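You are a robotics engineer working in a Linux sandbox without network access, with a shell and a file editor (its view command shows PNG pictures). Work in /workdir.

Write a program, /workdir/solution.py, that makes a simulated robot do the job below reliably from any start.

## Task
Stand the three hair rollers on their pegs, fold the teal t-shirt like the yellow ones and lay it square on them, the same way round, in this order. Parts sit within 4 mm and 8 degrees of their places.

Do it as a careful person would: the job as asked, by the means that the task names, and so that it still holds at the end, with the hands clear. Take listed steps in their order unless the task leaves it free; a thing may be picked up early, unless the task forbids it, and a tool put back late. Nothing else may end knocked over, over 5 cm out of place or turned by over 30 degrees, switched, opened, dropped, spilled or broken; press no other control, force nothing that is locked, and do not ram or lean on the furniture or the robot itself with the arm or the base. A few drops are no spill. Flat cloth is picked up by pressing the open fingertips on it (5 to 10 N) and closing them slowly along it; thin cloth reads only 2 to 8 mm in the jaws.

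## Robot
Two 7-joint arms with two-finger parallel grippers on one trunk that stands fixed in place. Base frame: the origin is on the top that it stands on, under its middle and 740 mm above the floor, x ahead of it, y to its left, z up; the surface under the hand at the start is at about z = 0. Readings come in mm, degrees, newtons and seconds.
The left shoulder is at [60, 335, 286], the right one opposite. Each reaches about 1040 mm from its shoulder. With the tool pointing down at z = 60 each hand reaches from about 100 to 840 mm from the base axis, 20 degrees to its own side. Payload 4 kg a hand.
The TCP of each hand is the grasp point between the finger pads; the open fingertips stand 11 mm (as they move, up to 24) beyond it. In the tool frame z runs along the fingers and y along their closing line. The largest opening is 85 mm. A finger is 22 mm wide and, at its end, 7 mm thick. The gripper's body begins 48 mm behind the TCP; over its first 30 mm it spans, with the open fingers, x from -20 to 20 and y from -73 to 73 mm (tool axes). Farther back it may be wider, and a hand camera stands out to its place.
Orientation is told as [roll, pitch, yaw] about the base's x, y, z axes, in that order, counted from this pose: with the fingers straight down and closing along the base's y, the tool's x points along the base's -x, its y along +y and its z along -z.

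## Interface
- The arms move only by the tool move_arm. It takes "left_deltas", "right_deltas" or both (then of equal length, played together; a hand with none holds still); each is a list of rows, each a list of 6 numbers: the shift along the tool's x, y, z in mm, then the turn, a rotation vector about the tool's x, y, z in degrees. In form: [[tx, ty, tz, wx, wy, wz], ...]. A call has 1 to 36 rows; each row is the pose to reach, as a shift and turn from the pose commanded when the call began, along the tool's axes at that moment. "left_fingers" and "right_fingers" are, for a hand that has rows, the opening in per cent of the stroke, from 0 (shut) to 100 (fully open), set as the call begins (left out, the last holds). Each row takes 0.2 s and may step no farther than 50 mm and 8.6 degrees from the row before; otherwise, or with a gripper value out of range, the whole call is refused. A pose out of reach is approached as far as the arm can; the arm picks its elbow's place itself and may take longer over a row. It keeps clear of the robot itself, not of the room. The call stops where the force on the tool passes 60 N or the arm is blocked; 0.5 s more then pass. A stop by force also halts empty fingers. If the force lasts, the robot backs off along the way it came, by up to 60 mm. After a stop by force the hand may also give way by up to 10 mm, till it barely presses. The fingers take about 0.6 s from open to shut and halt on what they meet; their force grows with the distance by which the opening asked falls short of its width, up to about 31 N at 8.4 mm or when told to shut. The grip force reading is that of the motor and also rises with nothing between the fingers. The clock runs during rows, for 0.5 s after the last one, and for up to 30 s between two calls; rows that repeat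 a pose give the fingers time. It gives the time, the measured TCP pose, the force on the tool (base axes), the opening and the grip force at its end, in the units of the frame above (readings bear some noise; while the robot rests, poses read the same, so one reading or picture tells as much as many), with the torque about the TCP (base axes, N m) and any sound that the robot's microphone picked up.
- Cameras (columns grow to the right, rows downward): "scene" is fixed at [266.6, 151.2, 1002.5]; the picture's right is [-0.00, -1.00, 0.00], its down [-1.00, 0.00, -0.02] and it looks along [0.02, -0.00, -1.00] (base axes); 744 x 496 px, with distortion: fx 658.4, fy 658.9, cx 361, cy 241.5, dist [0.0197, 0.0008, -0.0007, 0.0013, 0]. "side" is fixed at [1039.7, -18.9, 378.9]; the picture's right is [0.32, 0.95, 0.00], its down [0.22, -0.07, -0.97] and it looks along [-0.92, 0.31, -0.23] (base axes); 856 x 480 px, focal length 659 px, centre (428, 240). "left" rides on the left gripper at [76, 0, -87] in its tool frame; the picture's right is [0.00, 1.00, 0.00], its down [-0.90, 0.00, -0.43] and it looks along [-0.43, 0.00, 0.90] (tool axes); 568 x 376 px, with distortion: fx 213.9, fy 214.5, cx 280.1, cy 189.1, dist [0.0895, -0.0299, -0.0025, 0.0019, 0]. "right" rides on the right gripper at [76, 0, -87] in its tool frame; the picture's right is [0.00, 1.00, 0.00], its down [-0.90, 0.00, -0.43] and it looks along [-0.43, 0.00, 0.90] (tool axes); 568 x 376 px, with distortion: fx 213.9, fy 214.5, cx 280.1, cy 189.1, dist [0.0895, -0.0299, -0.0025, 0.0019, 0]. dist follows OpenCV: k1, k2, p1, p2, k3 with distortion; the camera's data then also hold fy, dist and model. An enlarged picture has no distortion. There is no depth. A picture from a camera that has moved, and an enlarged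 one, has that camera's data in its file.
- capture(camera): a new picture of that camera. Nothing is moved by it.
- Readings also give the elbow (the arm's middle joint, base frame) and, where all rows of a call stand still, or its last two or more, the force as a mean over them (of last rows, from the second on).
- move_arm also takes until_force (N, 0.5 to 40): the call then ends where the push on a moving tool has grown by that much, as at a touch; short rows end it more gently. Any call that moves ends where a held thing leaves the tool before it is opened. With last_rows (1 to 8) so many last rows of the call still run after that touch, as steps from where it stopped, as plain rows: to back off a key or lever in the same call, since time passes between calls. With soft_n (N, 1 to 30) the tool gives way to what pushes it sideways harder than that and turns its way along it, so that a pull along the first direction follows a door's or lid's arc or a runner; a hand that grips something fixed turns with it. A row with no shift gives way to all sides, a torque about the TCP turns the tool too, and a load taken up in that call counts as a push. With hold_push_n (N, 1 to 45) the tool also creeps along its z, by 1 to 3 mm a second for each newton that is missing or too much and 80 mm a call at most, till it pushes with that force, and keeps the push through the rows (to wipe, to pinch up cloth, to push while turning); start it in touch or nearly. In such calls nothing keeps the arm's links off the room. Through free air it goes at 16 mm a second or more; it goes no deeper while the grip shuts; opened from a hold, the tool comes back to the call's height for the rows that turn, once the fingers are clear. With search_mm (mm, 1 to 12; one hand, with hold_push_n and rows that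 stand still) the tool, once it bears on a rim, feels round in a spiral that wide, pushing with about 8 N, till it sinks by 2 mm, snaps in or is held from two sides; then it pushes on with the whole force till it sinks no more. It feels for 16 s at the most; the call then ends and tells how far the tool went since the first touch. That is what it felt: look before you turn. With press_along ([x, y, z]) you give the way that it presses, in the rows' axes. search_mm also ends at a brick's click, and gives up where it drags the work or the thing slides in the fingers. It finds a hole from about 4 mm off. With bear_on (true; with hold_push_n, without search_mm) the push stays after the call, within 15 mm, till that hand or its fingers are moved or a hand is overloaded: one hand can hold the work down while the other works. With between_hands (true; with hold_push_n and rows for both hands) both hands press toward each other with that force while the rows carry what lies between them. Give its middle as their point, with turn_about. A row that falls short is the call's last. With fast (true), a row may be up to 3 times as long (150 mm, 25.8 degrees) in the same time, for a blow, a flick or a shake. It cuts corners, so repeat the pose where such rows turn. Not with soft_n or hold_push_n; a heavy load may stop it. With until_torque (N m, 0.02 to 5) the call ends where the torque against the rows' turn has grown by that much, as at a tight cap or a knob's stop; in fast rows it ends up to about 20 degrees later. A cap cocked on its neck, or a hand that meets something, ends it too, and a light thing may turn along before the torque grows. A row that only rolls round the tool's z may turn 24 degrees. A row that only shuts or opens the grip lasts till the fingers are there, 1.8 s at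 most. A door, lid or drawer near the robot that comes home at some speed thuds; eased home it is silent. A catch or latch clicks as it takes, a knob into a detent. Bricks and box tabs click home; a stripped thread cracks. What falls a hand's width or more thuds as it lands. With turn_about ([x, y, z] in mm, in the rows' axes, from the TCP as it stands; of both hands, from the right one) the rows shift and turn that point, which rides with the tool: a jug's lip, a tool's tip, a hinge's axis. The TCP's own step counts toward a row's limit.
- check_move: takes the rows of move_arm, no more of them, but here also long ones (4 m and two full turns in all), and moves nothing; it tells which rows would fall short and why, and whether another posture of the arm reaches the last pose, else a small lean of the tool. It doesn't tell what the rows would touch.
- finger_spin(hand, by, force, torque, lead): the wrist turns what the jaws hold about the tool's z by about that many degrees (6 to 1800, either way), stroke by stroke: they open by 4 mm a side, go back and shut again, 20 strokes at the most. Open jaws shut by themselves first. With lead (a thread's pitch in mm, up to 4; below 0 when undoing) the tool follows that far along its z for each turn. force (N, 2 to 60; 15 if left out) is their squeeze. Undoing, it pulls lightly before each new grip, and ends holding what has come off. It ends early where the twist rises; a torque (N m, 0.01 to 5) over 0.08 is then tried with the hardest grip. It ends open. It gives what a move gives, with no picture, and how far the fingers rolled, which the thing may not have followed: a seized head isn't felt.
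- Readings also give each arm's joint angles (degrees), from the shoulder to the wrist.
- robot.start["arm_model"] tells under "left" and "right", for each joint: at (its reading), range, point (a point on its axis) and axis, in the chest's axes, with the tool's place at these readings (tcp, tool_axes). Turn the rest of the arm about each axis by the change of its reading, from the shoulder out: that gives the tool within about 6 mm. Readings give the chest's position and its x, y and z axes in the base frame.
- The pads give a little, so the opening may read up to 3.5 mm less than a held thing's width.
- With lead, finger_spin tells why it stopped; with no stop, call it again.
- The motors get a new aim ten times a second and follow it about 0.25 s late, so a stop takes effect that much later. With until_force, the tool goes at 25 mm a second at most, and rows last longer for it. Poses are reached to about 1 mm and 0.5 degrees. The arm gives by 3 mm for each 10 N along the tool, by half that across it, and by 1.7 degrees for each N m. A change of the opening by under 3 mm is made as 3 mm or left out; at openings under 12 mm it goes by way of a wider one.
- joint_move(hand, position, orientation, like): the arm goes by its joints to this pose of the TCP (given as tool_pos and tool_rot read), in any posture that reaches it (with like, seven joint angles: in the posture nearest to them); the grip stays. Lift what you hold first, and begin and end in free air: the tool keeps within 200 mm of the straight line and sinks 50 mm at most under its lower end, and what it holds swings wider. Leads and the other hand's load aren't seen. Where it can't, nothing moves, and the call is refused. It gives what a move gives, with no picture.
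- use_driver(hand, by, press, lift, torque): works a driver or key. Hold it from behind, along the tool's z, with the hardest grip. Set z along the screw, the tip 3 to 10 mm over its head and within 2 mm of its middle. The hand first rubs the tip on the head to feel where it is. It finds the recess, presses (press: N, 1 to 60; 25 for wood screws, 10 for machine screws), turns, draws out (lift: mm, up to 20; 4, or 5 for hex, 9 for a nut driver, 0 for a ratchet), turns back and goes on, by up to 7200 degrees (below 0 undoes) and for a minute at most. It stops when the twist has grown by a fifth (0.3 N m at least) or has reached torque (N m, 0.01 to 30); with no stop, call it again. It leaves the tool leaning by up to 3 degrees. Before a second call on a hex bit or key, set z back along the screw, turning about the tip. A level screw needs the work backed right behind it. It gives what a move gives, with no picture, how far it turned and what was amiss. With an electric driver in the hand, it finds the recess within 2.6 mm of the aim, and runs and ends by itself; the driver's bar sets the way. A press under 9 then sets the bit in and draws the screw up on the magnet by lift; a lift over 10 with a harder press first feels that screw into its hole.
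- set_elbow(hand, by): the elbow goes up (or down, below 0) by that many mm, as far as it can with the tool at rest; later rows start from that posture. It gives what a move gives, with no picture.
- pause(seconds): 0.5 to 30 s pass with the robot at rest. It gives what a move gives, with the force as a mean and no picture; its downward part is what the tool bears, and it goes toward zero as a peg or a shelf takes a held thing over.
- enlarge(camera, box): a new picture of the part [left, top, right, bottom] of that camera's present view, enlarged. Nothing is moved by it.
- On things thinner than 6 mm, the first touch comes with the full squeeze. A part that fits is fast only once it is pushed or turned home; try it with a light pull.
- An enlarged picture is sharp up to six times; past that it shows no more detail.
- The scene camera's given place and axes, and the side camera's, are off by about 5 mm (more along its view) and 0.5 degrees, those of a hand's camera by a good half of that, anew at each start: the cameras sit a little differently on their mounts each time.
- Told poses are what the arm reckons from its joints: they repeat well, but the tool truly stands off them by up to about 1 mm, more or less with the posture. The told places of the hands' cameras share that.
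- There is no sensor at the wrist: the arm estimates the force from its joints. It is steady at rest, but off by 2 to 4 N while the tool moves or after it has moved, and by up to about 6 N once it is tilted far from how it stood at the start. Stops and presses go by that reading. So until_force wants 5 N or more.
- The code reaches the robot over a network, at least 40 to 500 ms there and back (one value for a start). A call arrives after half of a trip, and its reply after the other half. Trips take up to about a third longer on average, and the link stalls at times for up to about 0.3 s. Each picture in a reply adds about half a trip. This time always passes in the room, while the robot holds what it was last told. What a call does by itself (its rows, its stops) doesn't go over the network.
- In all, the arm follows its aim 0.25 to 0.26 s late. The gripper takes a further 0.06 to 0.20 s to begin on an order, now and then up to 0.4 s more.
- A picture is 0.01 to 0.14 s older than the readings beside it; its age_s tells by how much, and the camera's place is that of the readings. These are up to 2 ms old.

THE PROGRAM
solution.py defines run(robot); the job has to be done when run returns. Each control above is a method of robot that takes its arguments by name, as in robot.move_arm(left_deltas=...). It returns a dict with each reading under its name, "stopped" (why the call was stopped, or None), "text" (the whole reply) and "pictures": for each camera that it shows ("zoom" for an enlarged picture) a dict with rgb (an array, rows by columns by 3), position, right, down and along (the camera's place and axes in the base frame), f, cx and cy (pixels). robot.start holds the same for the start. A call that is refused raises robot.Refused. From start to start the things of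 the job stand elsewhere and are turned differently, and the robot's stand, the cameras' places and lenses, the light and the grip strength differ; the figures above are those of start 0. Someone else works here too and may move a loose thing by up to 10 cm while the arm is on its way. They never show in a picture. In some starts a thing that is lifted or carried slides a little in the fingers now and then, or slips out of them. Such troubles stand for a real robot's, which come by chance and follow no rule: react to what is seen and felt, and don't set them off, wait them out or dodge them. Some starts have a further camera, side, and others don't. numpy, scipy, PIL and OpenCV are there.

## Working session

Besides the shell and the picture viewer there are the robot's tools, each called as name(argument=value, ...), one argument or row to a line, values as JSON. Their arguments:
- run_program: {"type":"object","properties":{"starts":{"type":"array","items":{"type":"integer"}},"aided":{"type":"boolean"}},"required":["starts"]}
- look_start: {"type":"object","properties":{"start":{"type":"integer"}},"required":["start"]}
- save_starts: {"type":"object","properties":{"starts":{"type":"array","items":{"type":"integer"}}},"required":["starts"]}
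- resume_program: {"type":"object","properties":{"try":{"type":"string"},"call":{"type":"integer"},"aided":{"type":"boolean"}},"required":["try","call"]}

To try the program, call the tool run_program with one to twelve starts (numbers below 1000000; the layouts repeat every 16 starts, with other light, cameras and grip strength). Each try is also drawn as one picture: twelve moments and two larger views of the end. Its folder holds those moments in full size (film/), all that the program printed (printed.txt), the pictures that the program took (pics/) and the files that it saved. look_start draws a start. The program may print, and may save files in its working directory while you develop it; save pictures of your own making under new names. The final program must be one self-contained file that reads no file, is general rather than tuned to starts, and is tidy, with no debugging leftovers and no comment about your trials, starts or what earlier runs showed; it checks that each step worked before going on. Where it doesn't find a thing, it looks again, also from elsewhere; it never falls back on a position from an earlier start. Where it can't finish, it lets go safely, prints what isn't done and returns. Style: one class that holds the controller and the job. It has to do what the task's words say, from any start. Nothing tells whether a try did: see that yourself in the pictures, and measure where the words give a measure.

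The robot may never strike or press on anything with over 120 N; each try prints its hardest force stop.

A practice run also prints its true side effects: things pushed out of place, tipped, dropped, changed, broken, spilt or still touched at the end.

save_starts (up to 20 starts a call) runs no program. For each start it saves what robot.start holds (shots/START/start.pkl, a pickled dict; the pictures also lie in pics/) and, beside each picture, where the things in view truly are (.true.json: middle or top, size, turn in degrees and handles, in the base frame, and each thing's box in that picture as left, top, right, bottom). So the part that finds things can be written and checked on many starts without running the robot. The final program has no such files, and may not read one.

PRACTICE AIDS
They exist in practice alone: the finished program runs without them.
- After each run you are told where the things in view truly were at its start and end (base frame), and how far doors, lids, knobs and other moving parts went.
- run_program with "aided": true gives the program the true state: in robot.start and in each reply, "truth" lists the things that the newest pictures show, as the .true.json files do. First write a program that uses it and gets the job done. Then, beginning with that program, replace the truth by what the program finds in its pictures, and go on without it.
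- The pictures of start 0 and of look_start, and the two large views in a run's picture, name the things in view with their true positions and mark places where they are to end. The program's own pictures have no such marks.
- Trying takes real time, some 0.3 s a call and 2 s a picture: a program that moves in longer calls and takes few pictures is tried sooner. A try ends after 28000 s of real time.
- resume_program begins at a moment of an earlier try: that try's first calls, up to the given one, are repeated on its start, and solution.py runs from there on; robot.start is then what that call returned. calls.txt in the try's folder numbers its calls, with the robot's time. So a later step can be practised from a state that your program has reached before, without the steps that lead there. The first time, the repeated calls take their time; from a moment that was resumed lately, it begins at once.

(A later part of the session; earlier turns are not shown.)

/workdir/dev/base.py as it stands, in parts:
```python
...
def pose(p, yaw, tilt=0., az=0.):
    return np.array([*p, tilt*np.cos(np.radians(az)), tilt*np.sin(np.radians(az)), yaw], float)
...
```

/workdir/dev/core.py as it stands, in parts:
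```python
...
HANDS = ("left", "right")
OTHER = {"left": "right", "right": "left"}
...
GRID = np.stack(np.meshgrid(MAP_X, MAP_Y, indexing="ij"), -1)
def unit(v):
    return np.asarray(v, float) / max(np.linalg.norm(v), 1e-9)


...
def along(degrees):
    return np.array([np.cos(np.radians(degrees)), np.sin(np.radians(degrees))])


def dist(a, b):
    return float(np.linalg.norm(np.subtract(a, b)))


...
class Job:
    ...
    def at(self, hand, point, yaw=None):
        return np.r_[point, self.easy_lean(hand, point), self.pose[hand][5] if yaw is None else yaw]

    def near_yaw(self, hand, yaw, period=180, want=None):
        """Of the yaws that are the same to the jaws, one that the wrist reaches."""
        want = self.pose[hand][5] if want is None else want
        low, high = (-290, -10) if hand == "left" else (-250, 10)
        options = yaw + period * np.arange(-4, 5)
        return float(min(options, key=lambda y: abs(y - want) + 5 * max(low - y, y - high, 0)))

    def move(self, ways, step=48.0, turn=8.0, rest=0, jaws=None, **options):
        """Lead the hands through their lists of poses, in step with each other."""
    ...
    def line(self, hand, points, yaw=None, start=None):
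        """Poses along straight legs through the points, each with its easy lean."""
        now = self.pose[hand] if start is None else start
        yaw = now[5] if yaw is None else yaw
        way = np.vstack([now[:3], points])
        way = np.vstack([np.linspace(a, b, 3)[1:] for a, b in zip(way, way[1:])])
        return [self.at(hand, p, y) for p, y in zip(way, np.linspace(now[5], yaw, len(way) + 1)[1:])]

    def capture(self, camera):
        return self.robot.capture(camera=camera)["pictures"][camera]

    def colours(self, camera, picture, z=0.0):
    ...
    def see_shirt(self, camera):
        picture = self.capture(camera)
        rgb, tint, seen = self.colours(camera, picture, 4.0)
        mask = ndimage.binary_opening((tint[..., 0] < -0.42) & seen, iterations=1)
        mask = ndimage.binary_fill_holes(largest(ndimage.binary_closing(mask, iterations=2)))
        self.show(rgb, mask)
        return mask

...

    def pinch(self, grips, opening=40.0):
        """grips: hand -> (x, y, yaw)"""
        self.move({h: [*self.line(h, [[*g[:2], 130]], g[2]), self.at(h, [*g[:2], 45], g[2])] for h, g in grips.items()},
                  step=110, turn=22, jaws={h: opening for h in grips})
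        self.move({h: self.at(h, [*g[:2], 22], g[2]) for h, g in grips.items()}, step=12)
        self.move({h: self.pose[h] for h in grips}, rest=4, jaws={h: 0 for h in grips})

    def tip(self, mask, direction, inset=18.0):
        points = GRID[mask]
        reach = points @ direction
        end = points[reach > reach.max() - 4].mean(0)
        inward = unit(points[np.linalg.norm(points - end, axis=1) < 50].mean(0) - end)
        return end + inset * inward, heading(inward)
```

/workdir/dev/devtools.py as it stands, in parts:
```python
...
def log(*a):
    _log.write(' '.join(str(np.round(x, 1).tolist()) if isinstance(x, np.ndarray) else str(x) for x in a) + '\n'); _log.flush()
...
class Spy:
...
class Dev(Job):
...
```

run_program(
  starts=[0,1,2,3,4,5,7,9],
  aided=true,
)

```text
start 0: the program ran to its end; ended at 58 s after 29 calls; force stops 0; side effects: wrap tee is still touched; picture: runs/005_start0/film.png
truly, at the start (base frame, mm): roller stand middle [284.0, 369.0, 39.0], turned 103.0 degrees; hair roller middle [413.0, 363.0, 39.0], turned 103.0 degrees; hair roller middle [429.0, 440.0, 39.0], turned 103.0 degrees; hair roller middle [484.0, 393.0, 39.0], turned 103.0 degrees; teal t-shirt middle [335.0, 81.0, 35.0], its own corners (two of the hem, then the upper outer ends) [[360.0, 21.0, 1.0], [313.0, 72.0, 1.0], [347.0, 187.0, 2.0], [375.0, 105.0, 1.0]], the middle of its top edge [356.0, 96.0, 78.0], 17% lying open; roller board middle [354.0, 386.0, 4.0], turned 103.0 degrees; folded yellow t-shirt middle [375.0, -175.0, 39.0], turned 73.0 degrees; folded yellow t-shirt middle [365.0, -175.0, 18.0], turned 70.0 degrees; linen board middle [369.0, -176.0, 4.0], turned 72.0 degrees
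truly, at the end (base frame, mm): roller stand middle [284.0, 369.0, 39.0], turned 103.0 degrees; hair roller middle [413.0, 363.0, 39.0], turned 103.0 degrees; hair roller middle [429.0, 440.0, 39.0], turned 103.0 degrees; hair roller middle [484.0, 393.0, 39.0], turned 103.0 degrees; teal t-shirt middle [348.0, 107.0, 72.0], its own corners (two of the hem, then the upper outer ends) [[326.0, 390.0, 192.0], [414.0, 164.0, 15.0], [338.0, -151.0, 165.0], [491.0, 213.0, 1.0]], the middle of its top edge [380.0, -45.0, 2.0], 32% lying open; folded yellow t-shirt middle [375.0, -175.0, 39.0], turned 73.0 degrees; folded yellow t-shirt middle [365.0, -175.0, 18.0], turned 70.0 degrees; roller board middle [354.0, 386.0, 4.0], turned 103.0 degrees; linen board middle [369.0, -176.0, 4.0], turned 72.0 degrees

start 1: the program ran to its end; ended at 53 s after 29 calls; force stops 0; side effects: wrap tee is still touched; picture: runs/005_start1/film.png
truly, at the start (base frame, mm): roller stand middle [256.0, 392.0, 39.0], turned 95.0 degrees; hair roller middle [383.0, 367.0, 39.0], turned 95.0 degrees; hair roller middle [410.0, 441.0, 39.0], turned 95.0 degrees; hair roller middle [458.0, 387.0, 39.0], turned 95.0 degrees; teal t-shirt middle [318.0, 93.0, 36.0], its own corners (two of the hem, then the upper outer ends) [[391.0, 89.0, 3.0], [306.0, 72.0, 20.0], [303.0, 194.0, 1.0], [372.0, 16.0, 1.0]], the middle of its top edge [225.0, 141.0, 3.0], 16% lying open; roller board middle [328.0, 398.0, 4.0], turned 95.0 degrees; folded yellow t-shirt middle [334.0, -246.0, 39.0], turned 99.0 degrees; folded yellow t-shirt middle [322.0, -259.0, 18.0], turned 97.0 degrees
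truly, at the end (base frame, mm): roller stand middle [256.0, 392.0, 39.0], turned 95.0 degrees; hair roller middle [383.0, 367.0, 39.0], turned 95.0 degrees; hair roller middle [410.0, 441.0, 39.0], turned 95.0 degrees; hair roller middle [458.0, 387.0, 39.0], turned 95.0 degrees; teal t-shirt middle [353.0, 115.0, 84.0], its own corners (two of the hem, then the upper outer ends) [[329.0, 392.0, 194.0], [349.0, 165.0, 4.0], [332.0, -146.0, 193.0], [517.0, 219.0, 3.0]], the middle of its top edge [382.0, -31.0, 2.0], 33% lying open; folded yellow t-shirt middle [334.0, -246.0, 39.0], turned 99.0 degrees; roller board middle [328.0, 398.0, 4.0], turned 95.0 degrees; folded yellow t-shirt middle [322.0, -259.0, 18.0], turned 97.0 degrees; linen board middle [329.0, -250.0, 4.0], turned 98.0 degrees

start 2: the program ran to its end; ended at 51 s after 29 calls; force stops 0; side effects: wrap tee is still touched; picture: runs/005_start2/film.png
truly, at the start (base frame, mm): roller stand middle [238.0, 374.0, 39.0], turned 110.0 degrees; hair roller middle [366.0, 383.0, 39.0], turned 110.0 degrees; hair roller middle [373.0, 461.0, 39.0], turned 110.0 degrees; hair roller middle [433.0, 421.0, 39.0], turned 110.0 degrees; teal t-shirt middle [318.0, 93.0, 36.0], its own corners (two of the hem, then the upper outer ends) [[391.0, 89.0, 3.0], [306.0, 72.0, 20.0], [303.0, 194.0, 1.0], [372.0, 16.0, 1.0]], the middle of its top edge [225.0, 141.0, 3.0], 16% lying open; roller board middle [305.0, 398.0, 4.0], turned 110.0 degrees; folded yellow t-shirt middle [380.0, -248.0, 39.0], turned 102.0 degrees; folded yellow t-shirt middle [370.0, -261.0, 18.0], turned 100.0 degrees; linen board middle [376.0, -252.0, 4.0], turned 101.0 degrees
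truly, at the end (base frame, mm): roller stand middle [238.0, 374.0, 39.0], turned 110.0 degrees; hair roller middle [366.0, 383.0, 39.0], turned 110.0 degrees; hair roller middle [373.0, 461.0, 39.0], turned 110.0 degrees; hair roller middle [433.0, 421.0, 39.0], turned 110.0 degrees; teal t-shirt middle [345.0, 121.0, 90.0], its own corners (two of the hem, then the upper outer ends) [[317.0, 392.0, 172.0], [358.0, 159.0, 2.0], [332.0, -158.0, 192.0], [476.0, 243.0, 1.0]], the middle of its top edge [369.0, -17.0, 2.0], 28% lying open; roller board middle [305.0, 398.0, 4.0], turned 110.0 degrees; folded yellow t-shirt middle [380.0, -248.0, 39.0], turned 102.0 degrees; folded yellow t-shirt middle [370.0, -261.0, 18.0], turned 100.0 degrees; linen board middle [376.0, -252.0, 4.0], turned 101.0 degrees

start 3: the program ran to its end; ended at 52 s after 29 calls; force stops 0; side effects: wrap tee is still touched; picture: runs/005_start3/film.png
truly, at the start (base frame, mm): roller stand middle [297.0, 423.0, 39.0], turned 93.0 degrees; hair roller middle [423.0, 396.0, 39.0], turned 93.0 degrees; hair roller middle [452.0, 468.0, 39.0], turned 93.0 degrees; hair roller middle [498.0, 413.0, 39.0], turned 93.0 degrees; teal t-shirt middle [309.0, 119.0, 35.0], its own corners (two of the hem, then the upper outer ends) [[284.0, 179.0, 1.0], [331.0, 128.0, 1.0], [297.0, 13.0, 2.0], [269.0, 94.0, 1.0]], the middle of its top edge [288.0, 104.0, 78.0], 17% lying open; roller board middle [369.0, 427.0, 4.0], turned 93.0 degrees; folded yellow t-shirt middle [337.0, -259.0, 39.0], turned 79.0 degrees
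truly, at the end (base frame, mm): roller stand middle [297.0, 423.0, 39.0], turned 93.0 degrees; hair roller middle [423.0, 396.0, 39.0], turned 93.0 degrees; hair roller middle [452.0, 468.0, 39.0], turned 93.0 degrees; hair roller middle [498.0, 413.0, 39.0], turned 93.0 degrees; teal t-shirt middle [326.0, 63.0, 136.0], its own corners (two of the hem, then the upper outer ends) [[331.0, 403.0, 198.0], [374.0, 197.0, 2.0], [343.0, -96.0, 17.0], [284.0, 98.0, 36.0]], the middle of its top edge [327.0, -140.0, 152.0], 15% lying open; folded yellow t-shirt middle [337.0, -259.0, 39.0], turned 79.0 degrees; roller board middle [369.0, 427.0, 4.0], turned 93.0 degrees; folded yellow t-shirt middle [327.0, -255.0, 18.0], turned 76.0 degrees; linen board middle [331.0, -260.0, 4.0], turned 78.0 degrees

start 4: the program ran to its end; ended at 64 s after 29 calls; force stops 0; side effects: wrap tee is still touched; picture: runs/005_start4/film.png
truly, at the start (base frame, mm): roller stand middle [258.0, 442.0, 39.0], turned 93.0 degrees; hair roller middle [383.0, 413.0, 39.0], turned 93.0 degrees; hair roller middle [413.0, 486.0, 39.0], turned 93.0 degrees; hair roller middle [458.0, 430.0, 39.0], turned 93.0 degrees; teal t-shirt middle [335.0, 81.0, 35.0], its own corners (two of the hem, then the upper outer ends) [[360.0, 21.0, 1.0], [313.0, 72.0, 1.0], [347.0, 187.0, 2.0], [375.0, 105.0, 1.0]], the middle of its top edge [356.0, 96.0, 78.0], 17% lying open; roller board middle [330.0, 446.0, 4.0], turned 93.0 degrees; folded yellow t-shirt middle [370.0, -210.0, 39.0], turned 107.0 degrees; folded yellow t-shirt middle [361.0, -223.0, 18.0], turned 105.0 degrees; linen board middle [366.0, -214.0, 4.0], turned 106.0 degrees
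truly, at the end (base frame, mm): roller stand middle [258.0, 442.0, 39.0], turned 93.0 degrees; hair roller middle [383.0, 413.0, 39.0], turned 93.0 degrees; hair roller middle [413.0, 486.0, 39.0], turned 93.0 degrees; hair roller middle [458.0, 430.0, 39.0], turned 93.0 degrees; teal t-shirt middle [345.0, 131.0, 74.0], its own corners (two of the hem, then the upper outer ends) [[337.0, 387.0, 156.0], [421.0, 171.0, 8.0], [331.0, -149.0, 192.0], [475.0, 264.0, 4.0]], the middle of its top edge [379.0, -3.0, 2.0], 31% lying open; folded yellow t-shirt middle [370.0, -210.0, 39.0], turned 107.0 degrees; folded yellow t-shirt middle [361.0, -223.0, 18.0], turned 105.0 degrees; roller board middle [330.0, 446.0, 4.0], turned 93.0 degrees; linen board middle [366.0, -214.0, 4.0], turned 106.0 degrees

start 5: the program ran to its end; ended at 60 s after 29 calls; force stops 0; side effects: wrap tee is still touched; picture: runs/005_start5/film.png
truly, at the start (base frame, mm): roller stand middle [241.0, 437.0, 39.0], turned 80.0 degrees; hair roller middle [357.0, 382.0, 39.0], turned 80.0 degrees; hair roller middle [402.0, 446.0, 39.0], turned 80.0 degrees; hair roller middle [434.0, 382.0, 39.0], turned 80.0 degrees; teal t-shirt middle [309.0, 119.0, 35.0], its own corners (two of the hem, then the upper outer ends) [[284.0, 179.0, 1.0], [331.0, 128.0, 1.0], [297.0, 13.0, 2.0], [269.0, 94.0, 1.0]], the middle of its top edge [288.0, 104.0, 78.0], 17% lying open; folded yellow t-shirt middle [323.0, -187.0, 39.0], turned 82.0 degrees; roller board middle [312.0, 425.0, 4.0], turned 80.0 degrees; folded yellow t-shirt middle [314.0, -183.0, 18.0], turned 80.0 degrees; linen board middle [318.0, -189.0, 4.0], turned 81.0 degrees
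truly, at the end (base frame, mm): roller stand middle [241.0, 437.0, 39.0], turned 80.0 degrees; hair roller middle [357.0, 382.0, 39.0], turned 80.0 degrees; hair roller middle [402.0, 446.0, 39.0], turned 80.0 degrees; hair roller middle [434.0, 382.0, 39.0], turned 80.0 degrees; teal t-shirt middle [330.0, 104.0, 119.0], its own corners (two of the hem, then the upper outer ends) [[322.0, 396.0, 135.0], [369.0, 276.0, 2.0], [388.0, -63.0, 4.0], [279.0, 86.0, 1.0]], the middle of its top edge [328.0, -128.0, 168.0], 18% lying open; folded yellow t-shirt middle [323.0, -187.0, 39.0], turned 82.0 degrees; folded yellow t-shirt middle [314.0, -183.0, 18.0], turned 80.0 degrees; roller board middle [312.0, 425.0, 4.0], turned 80.0 degrees; linen board middle [318.0, -189.0, 4.0], turned 81.0 degrees

start 7: the program ran to its end; ended at 54 s after 29 calls; force stops 0; side effects: wrap tee is still touched; picture: runs/005_start7/film.png
truly, at the start (base frame, mm): roller stand middle [276.0, 382.0, 39.0], turned 98.0 degrees; hair roller middle [404.0, 364.0, 39.0], turned 98.0 degrees; hair roller middle [427.0, 439.0, 39.0], turned 98.0 degrees; hair roller middle [477.0, 388.0, 39.0], turned 98.0 degrees; teal t-shirt middle [326.0, 107.0, 36.0], its own corners (two of the hem, then the upper outer ends) [[253.0, 111.0, 3.0], [338.0, 128.0, 20.0], [342.0, 6.0, 1.0], [272.0, 184.0, 1.0]], the middle of its top edge [419.0, 59.0, 3.0], 17% lying open; folded yellow t-shirt middle [377.0, -179.0, 39.0], turned 108.0 degrees; folded yellow t-shirt middle [367.0, -192.0, 18.0], turned 105.0 degrees; linen board middle [372.0, -183.0, 4.0], turned 106.0 degrees; roller board middle [348.0, 392.0, 4.0], turned 98.0 degrees
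truly, at the end (base frame, mm): roller stand middle [276.0, 382.0, 39.0], turned 98.0 degrees; hair roller middle [404.0, 364.0, 39.0], turned 98.0 degrees; hair roller middle [427.0, 439.0, 39.0], turned 98.0 degrees; hair roller middle [477.0, 388.0, 39.0], turned 98.0 degrees; teal t-shirt middle [330.0, 73.0, 126.0], its own corners (two of the hem, then the upper outer ends) [[364.0, 103.0, 2.0], [338.0, -113.0, 110.0], [406.0, -86.0, 56.0], [328.0, 371.0, 187.0]], the middle of its top edge [347.0, 159.0, 45.0], 19% lying open; folded yellow t-shirt middle [377.0, -179.0, 39.0], turned 108.0 degrees; folded yellow t-shirt middle [367.0, -192.0, 18.0], turned 105.0 degrees; roller board middle [348.0, 392.0, 4.0], turned 98.0 degrees; linen board middle [372.0, -183.0, 4.0], turned 106.0 degrees

start 9: the program ran to its end; ended at 56 s after 29 calls; force stops 0; side effects: wrap tee is still touched; picture: runs/005_start9/film.png
truly, at the start (base frame, mm): roller stand middle [239.0, 382.0, 39.0], turned 108.0 degrees; hair roller middle [368.0, 387.0, 39.0], turned 108.0 degrees; hair roller middle [377.0, 465.0, 39.0], turned 108.0 degrees; hair roller middle [436.0, 424.0, 39.0], turned 108.0 degrees; teal t-shirt middle [326.0, 107.0, 36.0], its own corners (two of the hem, then the upper outer ends) [[253.0, 111.0, 3.0], [338.0, 128.0, 20.0], [342.0, 6.0, 1.0], [272.0, 184.0, 1.0]], the middle of its top edge [419.0, 59.0, 3.0], 17% lying open; folded yellow t-shirt middle [333.0, -184.0, 39.0], turned 112.0 degrees; roller board middle [307.0, 404.0, 4.0], turned 108.0 degrees; folded yellow t-shirt middle [325.0, -195.0, 18.0], turned 109.0 degrees; linen board middle [329.0, -189.0, 4.0], turned 111.0 degrees
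truly, at the end (base frame, mm): roller stand middle [239.0, 382.0, 39.0], turned 108.0 degrees; hair roller middle [368.0, 387.0, 39.0], turned 108.0 degrees; hair roller middle [377.0, 465.0, 39.0], turned 108.0 degrees; hair roller middle [436.0, 424.0, 39.0], turned 108.0 degrees; teal t-shirt middle [355.0, 120.0, 75.0], its own corners (two of the hem, then the upper outer ends) [[327.0, 391.0, 194.0], [334.0, 193.0, 4.0], [331.0, -144.0, 196.0], [508.0, 237.0, 8.0]], the middle of its top edge [420.0, -23.0, 2.0], 35% lying open; folded yellow t-shirt middle [333.0, -184.0, 39.0], turned 112.0 degrees; folded yellow t-shirt middle [325.0, -195.0, 18.0], turned 109.0 degrees; roller board middle [307.0, 404.0, 4.0], turned 108.0 degrees; linen board middle [329.0, -189.0, 4.0], turned 111.0 degrees
```

```bash
cd /workdir; python3 dev/sheet.py 005 2,3,4 - 0.68 6; cat runs/005_start0/log.txt | cut -c1-200; grep span runs/005*/log.txt
```

```text
#1 move n=10 t=3.9 dt=3.9 real=3 L 450,450,350 F2,-0,0 w85.3 E139,507 J-63,28,-74,82,27,89,-9 R 370,81,450 F0,-1,3 w85.3 E150,-129 J68,31,37,41,-20,110,-42 
#2 capture right [[360, 21, 1], [313, 72, 1], [347, 187, 2], [375, 105, 1]] [356, 96, 78] 0.17
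view 1 
#3 capture left [[360, 21, 1], [313, 72, 1], [347, 187, 2], [375, 105, 1]] [356, 96, 78] 0.17
#4 move n=7 t=7.0 dt=3.1 real=5 R 327,179,44 F1,1,0 w40.5 E303,-82 J47,56,-31,76,31,57,25 
#5 move n=2 t=8.1 dt=1.1 real=6 R 328,180,26 F-0,-2,6 w40.8 E306,-77 J47,57,-30,76,31,54,25 
#6 move n=5 t=10.2 dt=2.1 real=22 R 326,181,28 F-2,-1,10 w5.1 E305,-78 J47,57,-30,77,31,54,25 
#7 move n=12 t=13.3 dt=3.1 real=67 R 370,230,620 F-0,2,1 w4.1 E165,-221 J48,22,-26,40,16,74,-12 
#8 capture left [[397, 222, 104], [377, 172, 285], [391, 254, 602], [328, 255, 123]] [372, 161, 362] 0.09
#9 move n=14 t=17.2 dt=3.9 real=69 L 450,260,330 F2,2,-1 w85.3 E193,440 J-36,25,-70,87,24,84,-34 R 360,-170,220 F-1,0,-0 w3.5 E143,-323 J9,12,-22,112,5,57,21 
#10 capture left [[366, 155, 2], [400, -53, 4], [370, -165, 184], [319, 60, 1]] [410, -150, 51] 0.26
view 2 
#11 move n=7 t=20.4 dt=3.2 real=71 L 356,140,45 F2,-1,0 w39.7 E399,400 J-10,56,-68,122,69,56,1 
#12 move n=2 t=21.5 dt=1.1 real=22 L 357,139,24 F2,-1,8 w40.0 E408,392 J-9,58,-65,123,72,54,-2 
#13 move n=5 t=28.0 dt=6.5 real=127 L 357,138,26 F2,-1,10 w4.1 E407,392 J-9,58,-65,123,72,54,-2 
#14 move n=3 t=30.1 dt=2.1 real=32 R 360,-170,220 F-1,1,-0 w85.3 E143,-323 J9,12,-22,112,5,58,21 
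#15 move n=12 t=33.9 dt=3.8 real=40 L 380,20,620 F2,1,-3 w4.1 E197,312 J12,20,-73,37,36,111,-19 R 360,-300,400 F-0,0,1 w85.3 E119,-337 J-1,8,-8,82,1,103,-7 
#16 capture right [[371, 26, 596], [325, 34, 319], [466, -47, 84], [373, -5, 239]] [458, -3, 145] 0.09
#17 move n=12 t=37.3 dt=3.4 real=18 L 420,340,299 F1,-1,0 w4.1 E168,525 J-58,33,-89,98,33,83,5 R 400,-59,350 F0,-2,1 w85.3 E180,-280 J25,18,-19,78,6,85,-44 
#18 capture right [[405, 352, 281], [366, 337, 10], [484, 18, 7], [363, 175, 24]] [441, 153, 2] 0.25
view 3 
#19 move n=7 t=40.5 dt=3.2 real=15 R 450,37,45 F-1,1,2 w40.5 E373,-206 J23,54,-37,85,37,54,21 
#20 move n=2 t=41.6 dt=1.1 real=6 R 450,37,24 F-0,-1,6 w40.5 E379,-199 J23,56,-36,86,38,51,20 
#21 move n=5 t=48.1 dt=6.5 real=45 R 451,38,26 F-0,-1,9 w4.3 E377,-199 J24,55,-36,86,38,51,20 
#22 move n=8 t=50.5 dt=2.4 real=15 L 400,370,480 F1,-0,-1 w4.1 E161,500 J-56,29,-95,65,30,117,63 R 400,-131,480 F1,-0,1 w4.3 E190,-342 J-2,19,-52,59,16,109,46 
#23 move n=2 t=53.8 dt=3.3 real=13 L 400,423,481 F1,-5,0 w4.1 E121,489 J-65,25,-88,65,26,113,78 R 400,-183,480 F-0,4,2 w4.3 E158,-361 J-13,15,-52,63,12,107,55 stopped in row 2 (left hand): the force o
span 606.0000660065971
#24 capture side [[400, 442, 463], [422, 165, 280], [406, -198, 435], [372, 215, 175]] [395, -38, 284] 0.13
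#25 move n=10 t=56.8 dt=3.0 real=13 L 328,371,209 F3,-0,1 w4.1 E127,532 J-69,31,-85,117,30,70,60 R 329,-133,209 F-1,-1,1 w4.3 E181,-351 J-6,18,-53,113,17,57,35 
#26 capture scene [[326, 390, 192], [414, 164, 15], [337, -151, 165], [491, 213, 1]] [380, -45, 2] 0.33
view 4 
#27 capture left [[326, 390, 192], [414, 164, 15], [338, -151, 166], [491, 213, 1]] [380, -45, 2] 0.33
view 5 
#28 capture right [[326, 390, 192], [414, 164, 15], [338, -151, 166], [491, 213, 1]] [380, -45, 2] 0.32
view 6 
#29 capture side [[326, 390, 192], [414, 164, 15], [338, -151, 165], [491, 213, 1]] [380, -45, 2] 0.32
runs/005_start0/log.txt:span 606.0000660065971
runs/005_start1/log.txt:span 574.8001478775036
runs/005_start2/log.txt:span 546.6012532001733
runs/005_start3/log.txt:span 490.80596980884405
runs/005_start4/log.txt:span 602.9020318426535
runs/005_start5/log.txt:span 517.7118310411691
runs/005_start7/log.txt:span 507.0061636706205
runs/005_start9/log.txt:span 606.1008991908856
```

View /tmp/a.png

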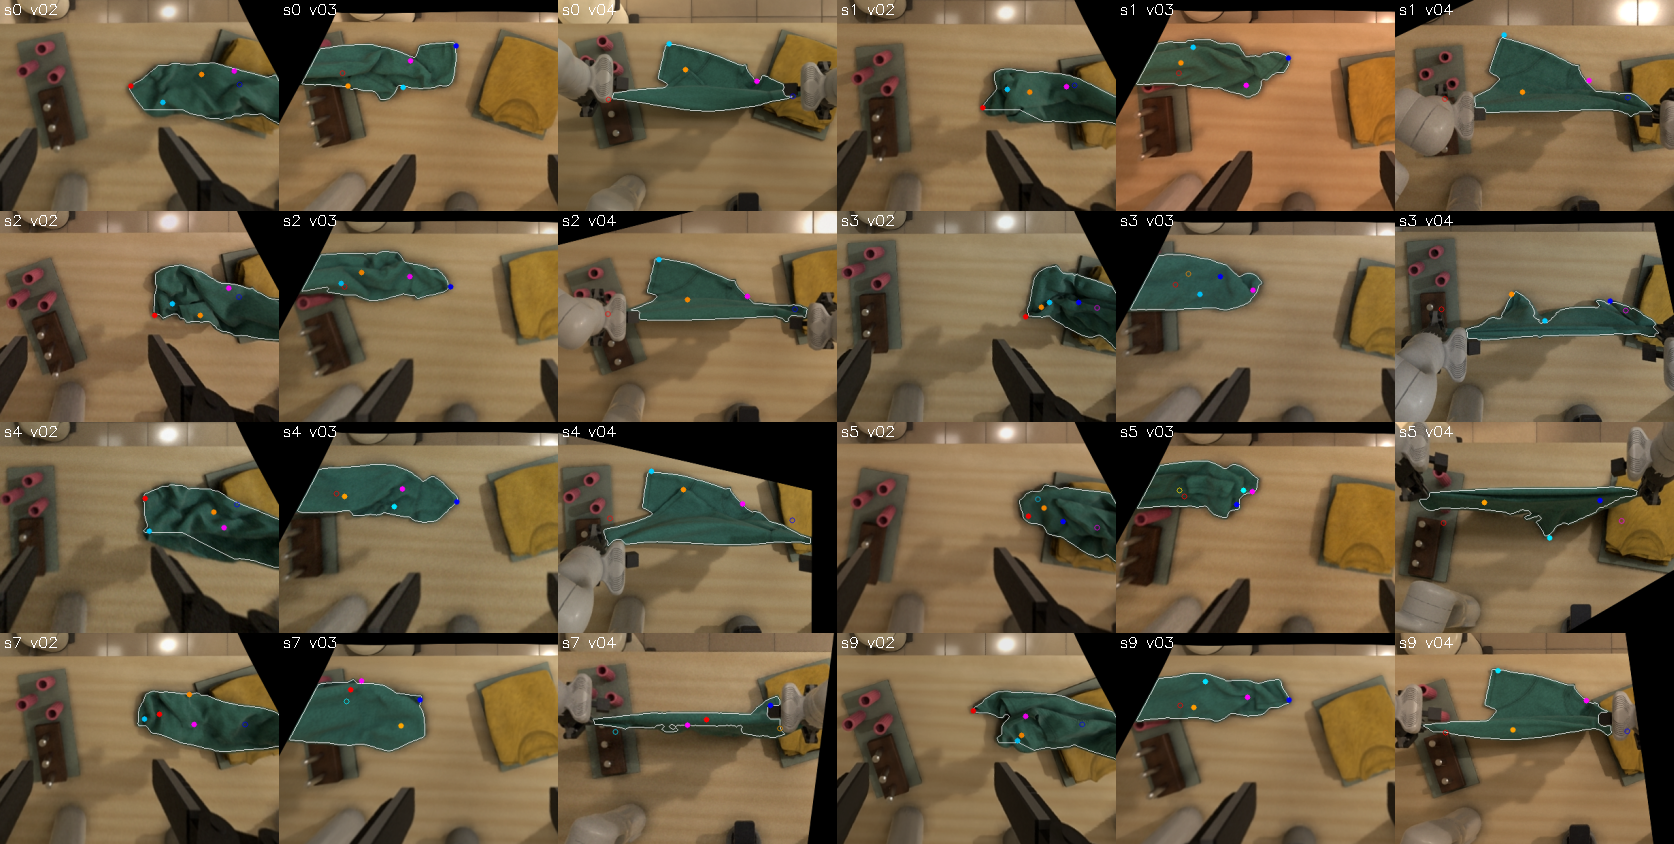

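```bash
cd /workdir && for s in 3 5 7; do echo s$s; grep -E "^#(8|10|16|18|24) " runs/005_start$s/log.txt | cut -c1-140; done; ls runs/005_start3/pics | tr '\n' ' '; python3 -c "
import cv2,glob,numpy as np
ims=[]
for s in (3,5,7,9):
    f=sorted(glob.glob(f'runs/005_start{s}/pics/*_side.png'))[1]; a=cv2.imread(f)[:400,:620]
    g=sorted(glob.glob(f'runs/005_start{s}/pics/*_right.png'))[3]; b=cv2.resize(cv2.imread(g),None,fx=1.5,fy=1.5)[:400,200:]
    ims.append(np.hstack([a,b]))
cv2.imwrite('/tmp/a.png',cv2.resize(np.vstack(ims),None,fx=.8,fy=.8))"
```

```text
s3
#8 capture left [[337, 227, 235], [373, 207, 239], [352, 192, 369], [360, 291, 383]] [347, 195, 531] 0.11
#10 capture left [[308, -16, 15], [336, -61, 2], [350, -172, 50], [351, -86, 34]] [335, -225, 153] 0.18
#16 capture right [[369, 40, 596], [400, 1, 605], [402, 34, 235], [330, 44, 289]] [388, -38, 178] 0.1
#18 capture right [[402, 364, 287], [434, 326, 275], [426, 232, 1], [375, 293, 1]] [387, 137, 2] 0.18
#24 capture side [[401, 397, 470], [426, 196, 241], [411, -95, 285], [357, 100, 300]] [393, -136, 420] 0.14
s5
#8 capture left [[356, 229, 234], [399, 204, 238], [357, 181, 347], [364, 300, 384]] [325, 200, 506] 0.11
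#10 capture left [[342, -23, 2], [366, -70, 2], [326, -126, 50], [392, -51, 70]] [309, -225, 129] 0.18
#16 capture right [[374, 4, 554], [386, 60, 425], [360, 1, 154], [489, -63, 282]] [417, -26, 193] 0.1
#18 capture right [[400, 339, 230], [419, 352, 90], [377, 184, 3], [419, 165, 66]] [415, 138, 7] 0.17
#24 capture side [[394, 399, 408], [432, 273, 274], [409, -75, 256], [344, 84, 274]] [393, -130, 438] 0.16
s7
#8 capture left [[379, 217, 154], [395, 270, 298], [369, 234, 594], [396, 289, 150]] [383, 336, 389] 0.11
#10 capture left [[380, 71, 2], [439, -18, 10], [350, -182, 199], [367, 115, 1]] [351, -32, 49] 0.22
#16 capture right [[491, 90, 284], [321, 30, 107], [424, -15, 149], [387, 14, 599]] [478, -14, 392] 0.13
#18 capture right [[453, 329, 5], [347, 181, 2], [422, 124, 4], [419, 340, 277]] [478, 296, 54] 0.22
#24 capture side [[388, 105, 241], [405, -113, 380], [431, -102, 290], [398, 371, 460]] [411, 161, 314] 0.16
000_left.json 000_left.png 000_right.json 000_right.png 000_scene.json 000_scene.png 000_side.json 000_side.png 002_right.json 002_right.png 003_left.json 003_left.png 010_left.json 010_left.png 012_left.json 012_left.png 020_right.json 020_right.png 023_right.json 023_right.png 030_side.json 030_side.png 033_scene.json 033_scene.png 034_left.json 034_left.png 035_right.json 035_right.png 036_side.json 036_side.png 
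```

View /tmp/a.png

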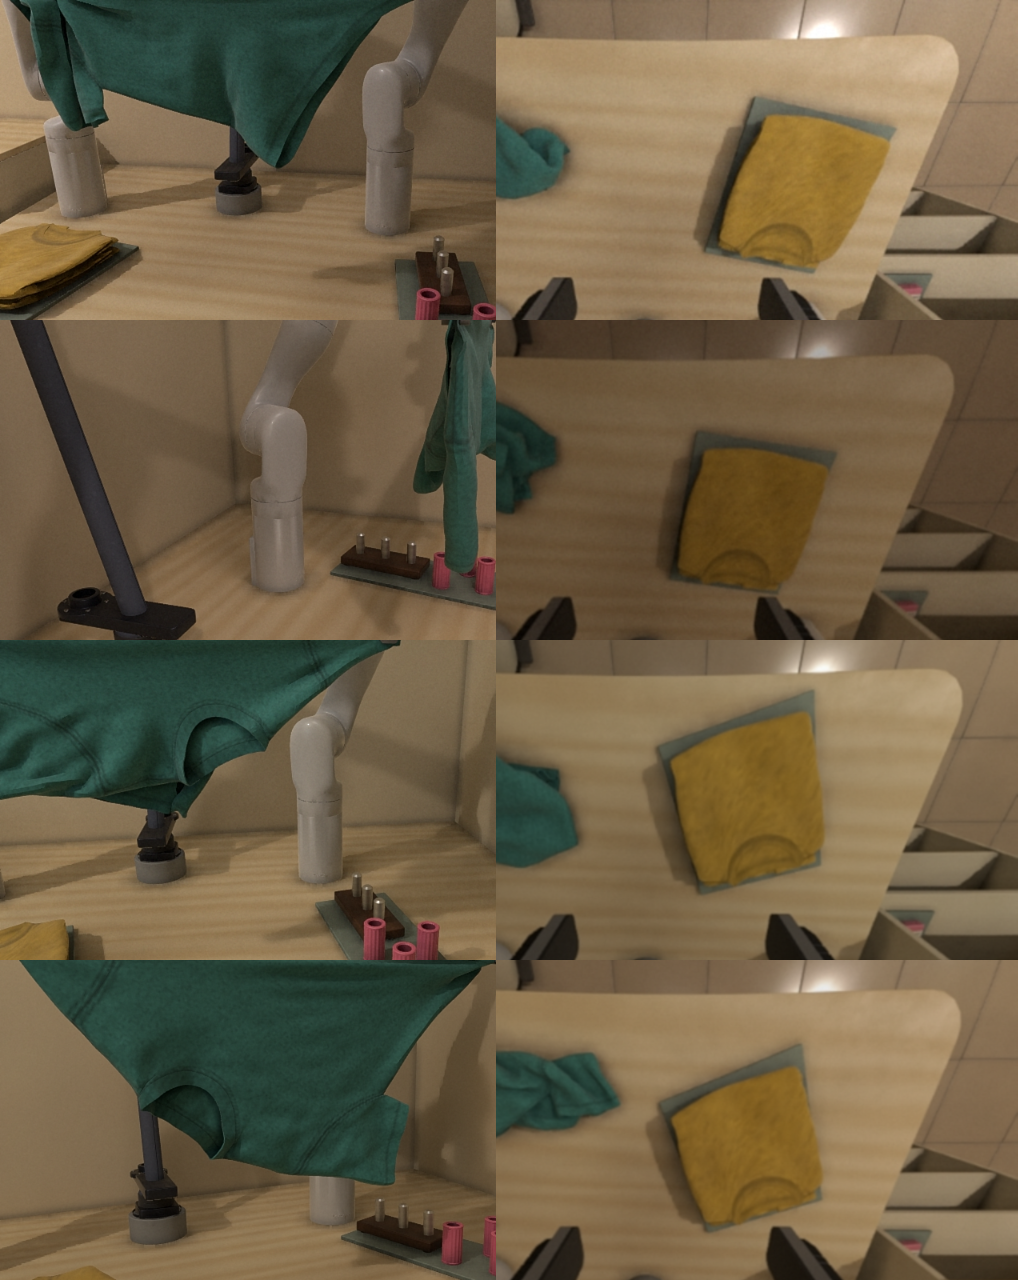

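```bash
cd /workdir && python3 - <<'E'
s=open('dev/core.py').read()
a=s.index('    def pinch(self'); b=s.index('    def tip(self')
s=s[:a]+'''    def pinch(self, grips, opening=36.0):
        """grips: hand -> (x, y, yaw)"""
        self.move({h: [*self.line(h, [[*g[:2], 130]], g[2]), self.at(h, [*g[:2], 45], g[2])] for h, g in grips.items()},
                  step=110, turn=22, jaws={h: opening for h in grips})
        self.move({h: self.at(h, [*g[:2], 23], g[2]) for h, g in grips.items()}, step=12)
        self.move({h: [self.pose[h] + [0, 0, 0.6 * k, 0, 0, 0] for k in range(1, 7)] for h in grips}, jaws={h: 0 for h in grips})

'''+s[b:]
open('dev/core.py','w').write(s)
E
cat > /tmp/x.py <<'E'
L, R = HANDS
F = dict(step=110, turn=22); M = dict(step=80, turn=16)
def hang_lay(j, h, p):
    o = OTHER[h]
    a, b = (np.array([330, 40.]), np.array([530, 340.])) if h == L else (np.array([390, 230.]), np.array([310, -130.]))
    view = [450, 280, 330] if o == L else [400, -40, 350]
    park = [450, 480, 380] if o == L else [360, -280, 380]
    j.move({h: j.line(h, [[*p, 250], [*a, 610]], j.near_yaw(h, 0, 1, -220 if h == L else -130)), o: j.line(o, [[*j.pose[o][:2], 330], park], -180)}, **M)
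    j.capture(o)
    top = j.pose[h]; low = j.at(h, [*a, 510])
    j.move({h: [low, top, top, low, top]}, step=140, turn=25, rest=1)
    j.capture(o)
    j.move({h: j.line(h, [[*a, 560], [*b, 230]]), o: j.line(o, [park, view], -180)}, step=48)
    m = j.see_shirt(o)
    p, d = j.tip(m, unit(a - b), 16)
    j.pinch({o: (*p, j.near_yaw(o, d, want=-200 if o == L else -130))})
    return p
def let_go(j, h):
    j.move({h: [j.pose[h] + [0, 0, k, 0, 0, 0] for k in (1, 2, 3)]}, jaws={h: 70})
def run(robot):
    j = Dev(Spy(robot))
    j.move({L: j.line(L, [[430, 200, 450]], -180), R: j.line(R, [[370, -250, 400]], -180)}, **F)
    m = j.see_shirt(L); j.colours(R, j.capture(R))
    P = GRID[m]; c = P.mean(0); d = unit(P[np.linalg.norm(P - c, axis=1).argmax()] - c)
    p, a = j.tip(m, d, 20)
    j.pinch({L: (*p, j.near_yaw(L, a, want=-200))})
    p = hang_lay(j, L, p); let_go(j, L)
    p = hang_lay(j, R, p)
    j.move({L: j.line(L, [[*p, 200], [350, 390, 450]], -230), R: j.line(R, [[*j.pose[R][:2], 300], [350, -110, 450]], -130)}, **M)
    j.move({L: j.line(L, [[350, 430, 450]]), R: j.line(R, [[350, -150, 450]])}, until_force=6)
    log('span', dist(j.pose[L][:3], j.pose[R][:3]))
    j.move({L: j.line(L, [[290, 400, 350], [530, 390, 110], [530, 370, 60]]), R: j.line(R, [[290, -120, 350], [530, -110, 130], [530, -110, 130]])}, step=45)
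    let_go(j, L)
    j.move({L: j.line(L, [[530, 370, 200], [440, 230, 400]], -180)}, **F)
    m = j.see_shirt(L)
    p, d = j.tip(m, np.array([-1., 0]), 16)
    j.pinch({L: (*p, j.near_yaw(L, d, want=-230))})
    ev, eu, o = along(15), along(105), np.array([90., 115.])
    yl, yr = j.pose[L][5], j.pose[R][5]
    j.move({L: j.line(L, [[*p, 200], [420, 260, 480]], -200), R: j.line(R, [[500, -110, 250], [350, -100, 430]], -130)}, **M)
    P = lambda u, v, z: [*(o + u * eu + v * ev), z]
    j.move({L: j.line(L, [P(-200, 390, 540)], -150), R: j.line(R, [P(-180, 13, 440)], -130)}, step=60, turn=12, rest=2)
    j.capture('side'); j.capture('scene')
    j.move({L: j.line(L, [P(-180, 390, 450), P(135, 390, 160)]), R: j.line(R, [P(-170, 13, 350), P(115, 13, 65)])}, step=35)
    j.capture('side'); j.see_shirt('scene')
    j.move({L: j.line(L, [P(50, 390, 130), P(-35, 390, 35)]), R: j.line(R, [P(90, 13, 65), P(58, 13, 30)])}, step=25)
    j.move({h: [j.pose[h] + [0, 0, k, 0, 0, 0] for k in (1, 2, 3)] + [j.pose[h] + [0, 0, 100, 0, 0, 0]] for h in HANDS}, jaws={L: 50, R: 50})
    j.move({L: j.line(L, [[*j.pose[L][:2], 250], [400, 150, 500]], -180), R: j.line(R, [[200, 50, 250], [330, -280, 380]], -180)}, **F)
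    j.see_shirt(L); j.capture('side'); j.capture('scene')
E
cat dev/core.py dev/devtools.py /tmp/x.py > solution.py
```

```text
(no output)
```

run_program(
  starts=[0,1,3,5,7,13],
  aided=true,
)

```text
start 0: the program ran to its end; ended at 67 s after 47 calls; force stops 0; side effects: none; picture: runs/006_start0/film.png
truly, at the start (base frame, mm): roller stand middle [284.0, 369.0, 39.0], turned 103.0 degrees; hair roller middle [413.0, 363.0, 39.0], turned 103.0 degrees; hair roller middle [429.0, 440.0, 39.0], turned 103.0 degrees; hair roller middle [484.0, 393.0, 39.0], turned 103.0 degrees; teal t-shirt middle [335.0, 81.0, 35.0], its own corners (two of the hem, then the upper outer ends) [[360.0, 21.0, 1.0], [313.0, 72.0, 1.0], [347.0, 187.0, 2.0], [375.0, 105.0, 1.0]], the middle of its top edge [356.0, 96.0, 78.0], 17% lying open; roller board middle [354.0, 386.0, 4.0], turned 103.0 degrees; folded yellow t-shirt middle [375.0, -175.0, 39.0], turned 73.0 degrees; folded yellow t-shirt middle [365.0, -175.0, 18.0], turned 70.0 degrees; linen board middle [369.0, -176.0, 4.0], turned 72.0 degrees
truly, at the end (base frame, mm): roller stand middle [284.0, 369.0, 39.0], turned 103.0 degrees; hair roller middle [413.0, 363.0, 39.0], turned 103.0 degrees; hair roller middle [429.0, 440.0, 39.0], turned 103.0 degrees; hair roller middle [484.0, 393.0, 39.0], turned 103.0 degrees; teal t-shirt middle [310.0, 56.0, 39.0], its own corners (two of the hem, then the upper outer ends) [[311.0, 47.0, 1.0], [268.0, 76.0, 2.0], [309.0, -22.0, 1.0], [330.0, 115.0, 1.0]], the middle of its top edge [252.0, 74.0, 9.0], 15% lying open

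start 1: the program ran to its end; ended at 69 s after 47 calls; force stops 0; side effects: none; picture: runs/006_start1/film.png
truly, at the start (base frame, mm): roller stand middle [256.0, 392.0, 39.0], turned 95.0 degrees; hair roller middle [383.0, 367.0, 39.0], turned 95.0 degrees; hair roller middle [410.0, 441.0, 39.0], turned 95.0 degrees; hair roller middle [458.0, 387.0, 39.0], turned 95.0 degrees; teal t-shirt middle [318.0, 93.0, 36.0], its own corners (two of the hem, then the upper outer ends) [[391.0, 89.0, 3.0], [306.0, 72.0, 20.0], [303.0, 194.0, 1.0], [372.0, 16.0, 1.0]], the middle of its top edge [225.0, 141.0, 3.0], 16% lying open; roller board middle [328.0, 398.0, 4.0], turned 95.0 degrees; folded yellow t-shirt middle [334.0, -246.0, 39.0], turned 99.0 degrees; folded yellow t-shirt middle [322.0, -259.0, 18.0], turned 97.0 degrees
truly, at the end (base frame, mm): roller stand middle [256.0, 392.0, 39.0], turned 95.0 degrees; hair roller middle [383.0, 367.0, 39.0], turned 95.0 degrees; hair roller middle [410.0, 441.0, 39.0], turned 95.0 degrees; hair roller middle [458.0, 387.0, 39.0], turned 95.0 degrees; teal t-shirt middle [293.0, 56.0, 28.0], its own corners (two of the hem, then the upper outer ends) [[372.0, 124.0, 2.0], [307.0, 66.0, 13.0], [311.0, -38.0, 21.0], [303.0, 85.0, 1.0]], the middle of its top edge [258.0, 64.0, 4.0], 19% lying open; folded yellow t-shirt middle [334.0, -246.0, 39.0], turned 99.0 degrees; folded yellow t-shirt middle [322.0, -259.0, 18.0], turned 97.0 degrees; linen board middle [329.0, -250.0, 4.0], turned 98.0 degrees

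start 3: the program crashed; ended at 62 s after 31 calls; force stops 0; side effects: wrap tee on the floor; picture: runs/006_start3/film.png
truly, at the start (base frame, mm): roller stand middle [297.0, 423.0, 39.0], turned 93.0 degrees; hair roller middle [423.0, 396.0, 39.0], turned 93.0 degrees; hair roller middle [452.0, 468.0, 39.0], turned 93.0 degrees; hair roller middle [498.0, 413.0, 39.0], turned 93.0 degrees; teal t-shirt middle [309.0, 119.0, 35.0], its own corners (two of the hem, then the upper outer ends) [[284.0, 179.0, 1.0], [331.0, 128.0, 1.0], [297.0, 13.0, 2.0], [269.0, 94.0, 1.0]], the middle of its top edge [288.0, 104.0, 78.0], 17% lying open; roller board middle [369.0, 427.0, 4.0], turned 93.0 degrees; folded yellow t-shirt middle [337.0, -259.0, 39.0], turned 79.0 degrees
truly, at the end (base frame, mm): roller stand middle [297.0, 423.0, 39.0], turned 93.0 degrees; hair roller middle [423.0, 396.0, 39.0], turned 93.0 degrees; hair roller middle [452.0, 468.0, 39.0], turned 93.0 degrees; hair roller middle [498.0, 413.0, 39.0], turned 93.0 degrees; teal t-shirt middle [552.0, 265.0, -726.0], its own corners (two of the hem, then the upper outer ends) [[625.0, 483.0, -738.0], [757.0, 392.0, -738.0], [685.0, 225.0, -739.0], [359.0, 298.0, -732.0]], the middle of its top edge [485.0, 96.0, -738.0], 47% lying open; roller board middle [369.0, 427.0, 4.0], turned 93.0 degrees
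Traceback (most recent call last):
  File "solution.py", line 279, in run
    p, d = j.tip(m, np.array([-1., 0]), 16)
           ~~~~~^^^^^^^^^^^^^^^^^^^^^^^^^^^
  File "solution.py", line 196, in tip
    end = points[reach > reach.max() - 4].mean(0)
                         ~~~~~~~~~^^
ValueError: zero-size array to reduction operation maximum which has no identity

start 5: the program ran to its end; ended at 87 s after 47 calls; force stops 0; side effects: wrap tee on the floor; picture: runs/006_start5/film.png
truly, at the start (base frame, mm): roller stand middle [241.0, 437.0, 39.0], turned 80.0 degrees; hair roller middle [357.0, 382.0, 39.0], turned 80.0 degrees; hair roller middle [402.0, 446.0, 39.0], turned 80.0 degrees; hair roller middle [434.0, 382.0, 39.0], turned 80.0 degrees; teal t-shirt middle [309.0, 119.0, 35.0], its own corners (two of the hem, then the upper outer ends) [[284.0, 179.0, 1.0], [331.0, 128.0, 1.0], [297.0, 13.0, 2.0], [269.0, 94.0, 1.0]], the middle of its top edge [288.0, 104.0, 78.0], 17% lying open; folded yellow t-shirt middle [323.0, -187.0, 39.0], turned 82.0 degrees; roller board middle [312.0, 425.0, 4.0], turned 80.0 degrees; folded yellow t-shirt middle [314.0, -183.0, 18.0], turned 80.0 degrees; linen board middle [318.0, -189.0, 4.0], turned 81.0 degrees
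truly, at the end (base frame, mm): roller stand middle [241.0, 437.0, 39.0], turned 80.0 degrees; hair roller middle [357.0, 382.0, 39.0], turned 80.0 degrees; hair roller middle [402.0, 446.0, 39.0], turned 80.0 degrees; hair roller middle [434.0, 382.0, 39.0], turned 80.0 degrees; teal t-shirt middle [550.0, 261.0, -723.0], its own corners (two of the hem, then the upper outer ends) [[628.0, 481.0, -738.0], [677.0, 416.0, -738.0], [554.0, 254.0, -739.0], [497.0, 364.0, -739.0]], the middle of its top edge [504.0, 109.0, -739.0], 35% lying open

start 7: the program ran to its end; ended at 79 s after 47 calls; force stops 1, the hardest at 60 N; side effects: none; picture: runs/006_start7/film.png
truly, at the start (base frame, mm): roller stand middle [276.0, 382.0, 39.0], turned 98.0 degrees; hair roller middle [404.0, 364.0, 39.0], turned 98.0 degrees; hair roller middle [427.0, 439.0, 39.0], turned 98.0 degrees; hair roller middle [477.0, 388.0, 39.0], turned 98.0 degrees; teal t-shirt middle [326.0, 107.0, 36.0], its own corners (two of the hem, then the upper outer ends) [[253.0, 111.0, 3.0], [338.0, 128.0, 20.0], [342.0, 6.0, 1.0], [272.0, 184.0, 1.0]], the middle of its top edge [419.0, 59.0, 3.0], 17% lying open; folded yellow t-shirt middle [377.0, -179.0, 39.0], turned 108.0 degrees; folded yellow t-shirt middle [367.0, -192.0, 18.0], turned 105.0 degrees; linen board middle [372.0, -183.0, 4.0], turned 106.0 degrees; roller board middle [348.0, 392.0, 4.0], turned 98.0 degrees
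truly, at the end (base frame, mm): roller stand middle [276.0, 382.0, 39.0], turned 98.0 degrees; hair roller middle [404.0, 364.0, 39.0], turned 98.0 degrees; hair roller middle [427.0, 439.0, 39.0], turned 98.0 degrees; hair roller middle [477.0, 388.0, 39.0], turned 98.0 degrees; teal t-shirt middle [365.0, 65.0, 29.0], its own corners (two of the hem, then the upper outer ends) [[300.0, -30.0, 2.0], [340.0, 53.0, 16.0], [346.0, 135.0, 7.0], [368.0, 18.0, 1.0]], the middle of its top edge [389.0, 78.0, 2.0], 19% lying open; folded yellow t-shirt middle [377.0, -179.0, 39.0], turned 108.0 degrees; folded yellow t-shirt middle [367.0, -192.0, 18.0], turned 105.0 degrees; linen board middle [372.0, -183.0, 4.0], turned 106.0 degrees

start 13: the program ran to its end; ended at 78 s after 47 calls; force stops 0; side effects: none; picture: runs/006_start13/film.png
truly, at the start (base frame, mm): roller stand middle [292.0, 404.0, 39.0], turned 101.0 degrees; hair roller middle [420.0, 393.0, 39.0], turned 101.0 degrees; hair roller middle [439.0, 469.0, 39.0], turned 101.0 degrees; hair roller middle [493.0, 421.0, 39.0], turned 101.0 degrees; teal t-shirt middle [326.0, 107.0, 36.0], its own corners (two of the hem, then the upper outer ends) [[253.0, 111.0, 3.0], [338.0, 128.0, 20.0], [342.0, 6.0, 1.0], [272.0, 184.0, 1.0]], the middle of its top edge [419.0, 59.0, 3.0], 17% lying open; roller board middle [363.0, 418.0, 4.0], turned 101.0 degrees; folded yellow t-shirt middle [329.0, -271.0, 39.0], turned 118.0 degrees; folded yellow t-shirt middle [322.0, -279.0, 18.0], turned 116.0 degrees; linen board middle [325.0, -276.0, 4.0], turned 117.0 degrees
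truly, at the end (base frame, mm): roller stand middle [292.0, 404.0, 39.0], turned 101.0 degrees; hair roller middle [420.0, 393.0, 39.0], turned 101.0 degrees; hair roller middle [439.0, 469.0, 39.0], turned 101.0 degrees; hair roller middle [493.0, 421.0, 39.0], turned 101.0 degrees; teal t-shirt middle [378.0, 38.0, 35.0], its own corners (two of the hem, then the upper outer ends) [[307.0, 61.0, 2.0], [360.0, 31.0, 28.0], [458.0, 139.0, 13.0], [365.0, 23.0, 1.0]], the middle of its top edge [392.0, 47.0, 2.0], 14% lying open
```

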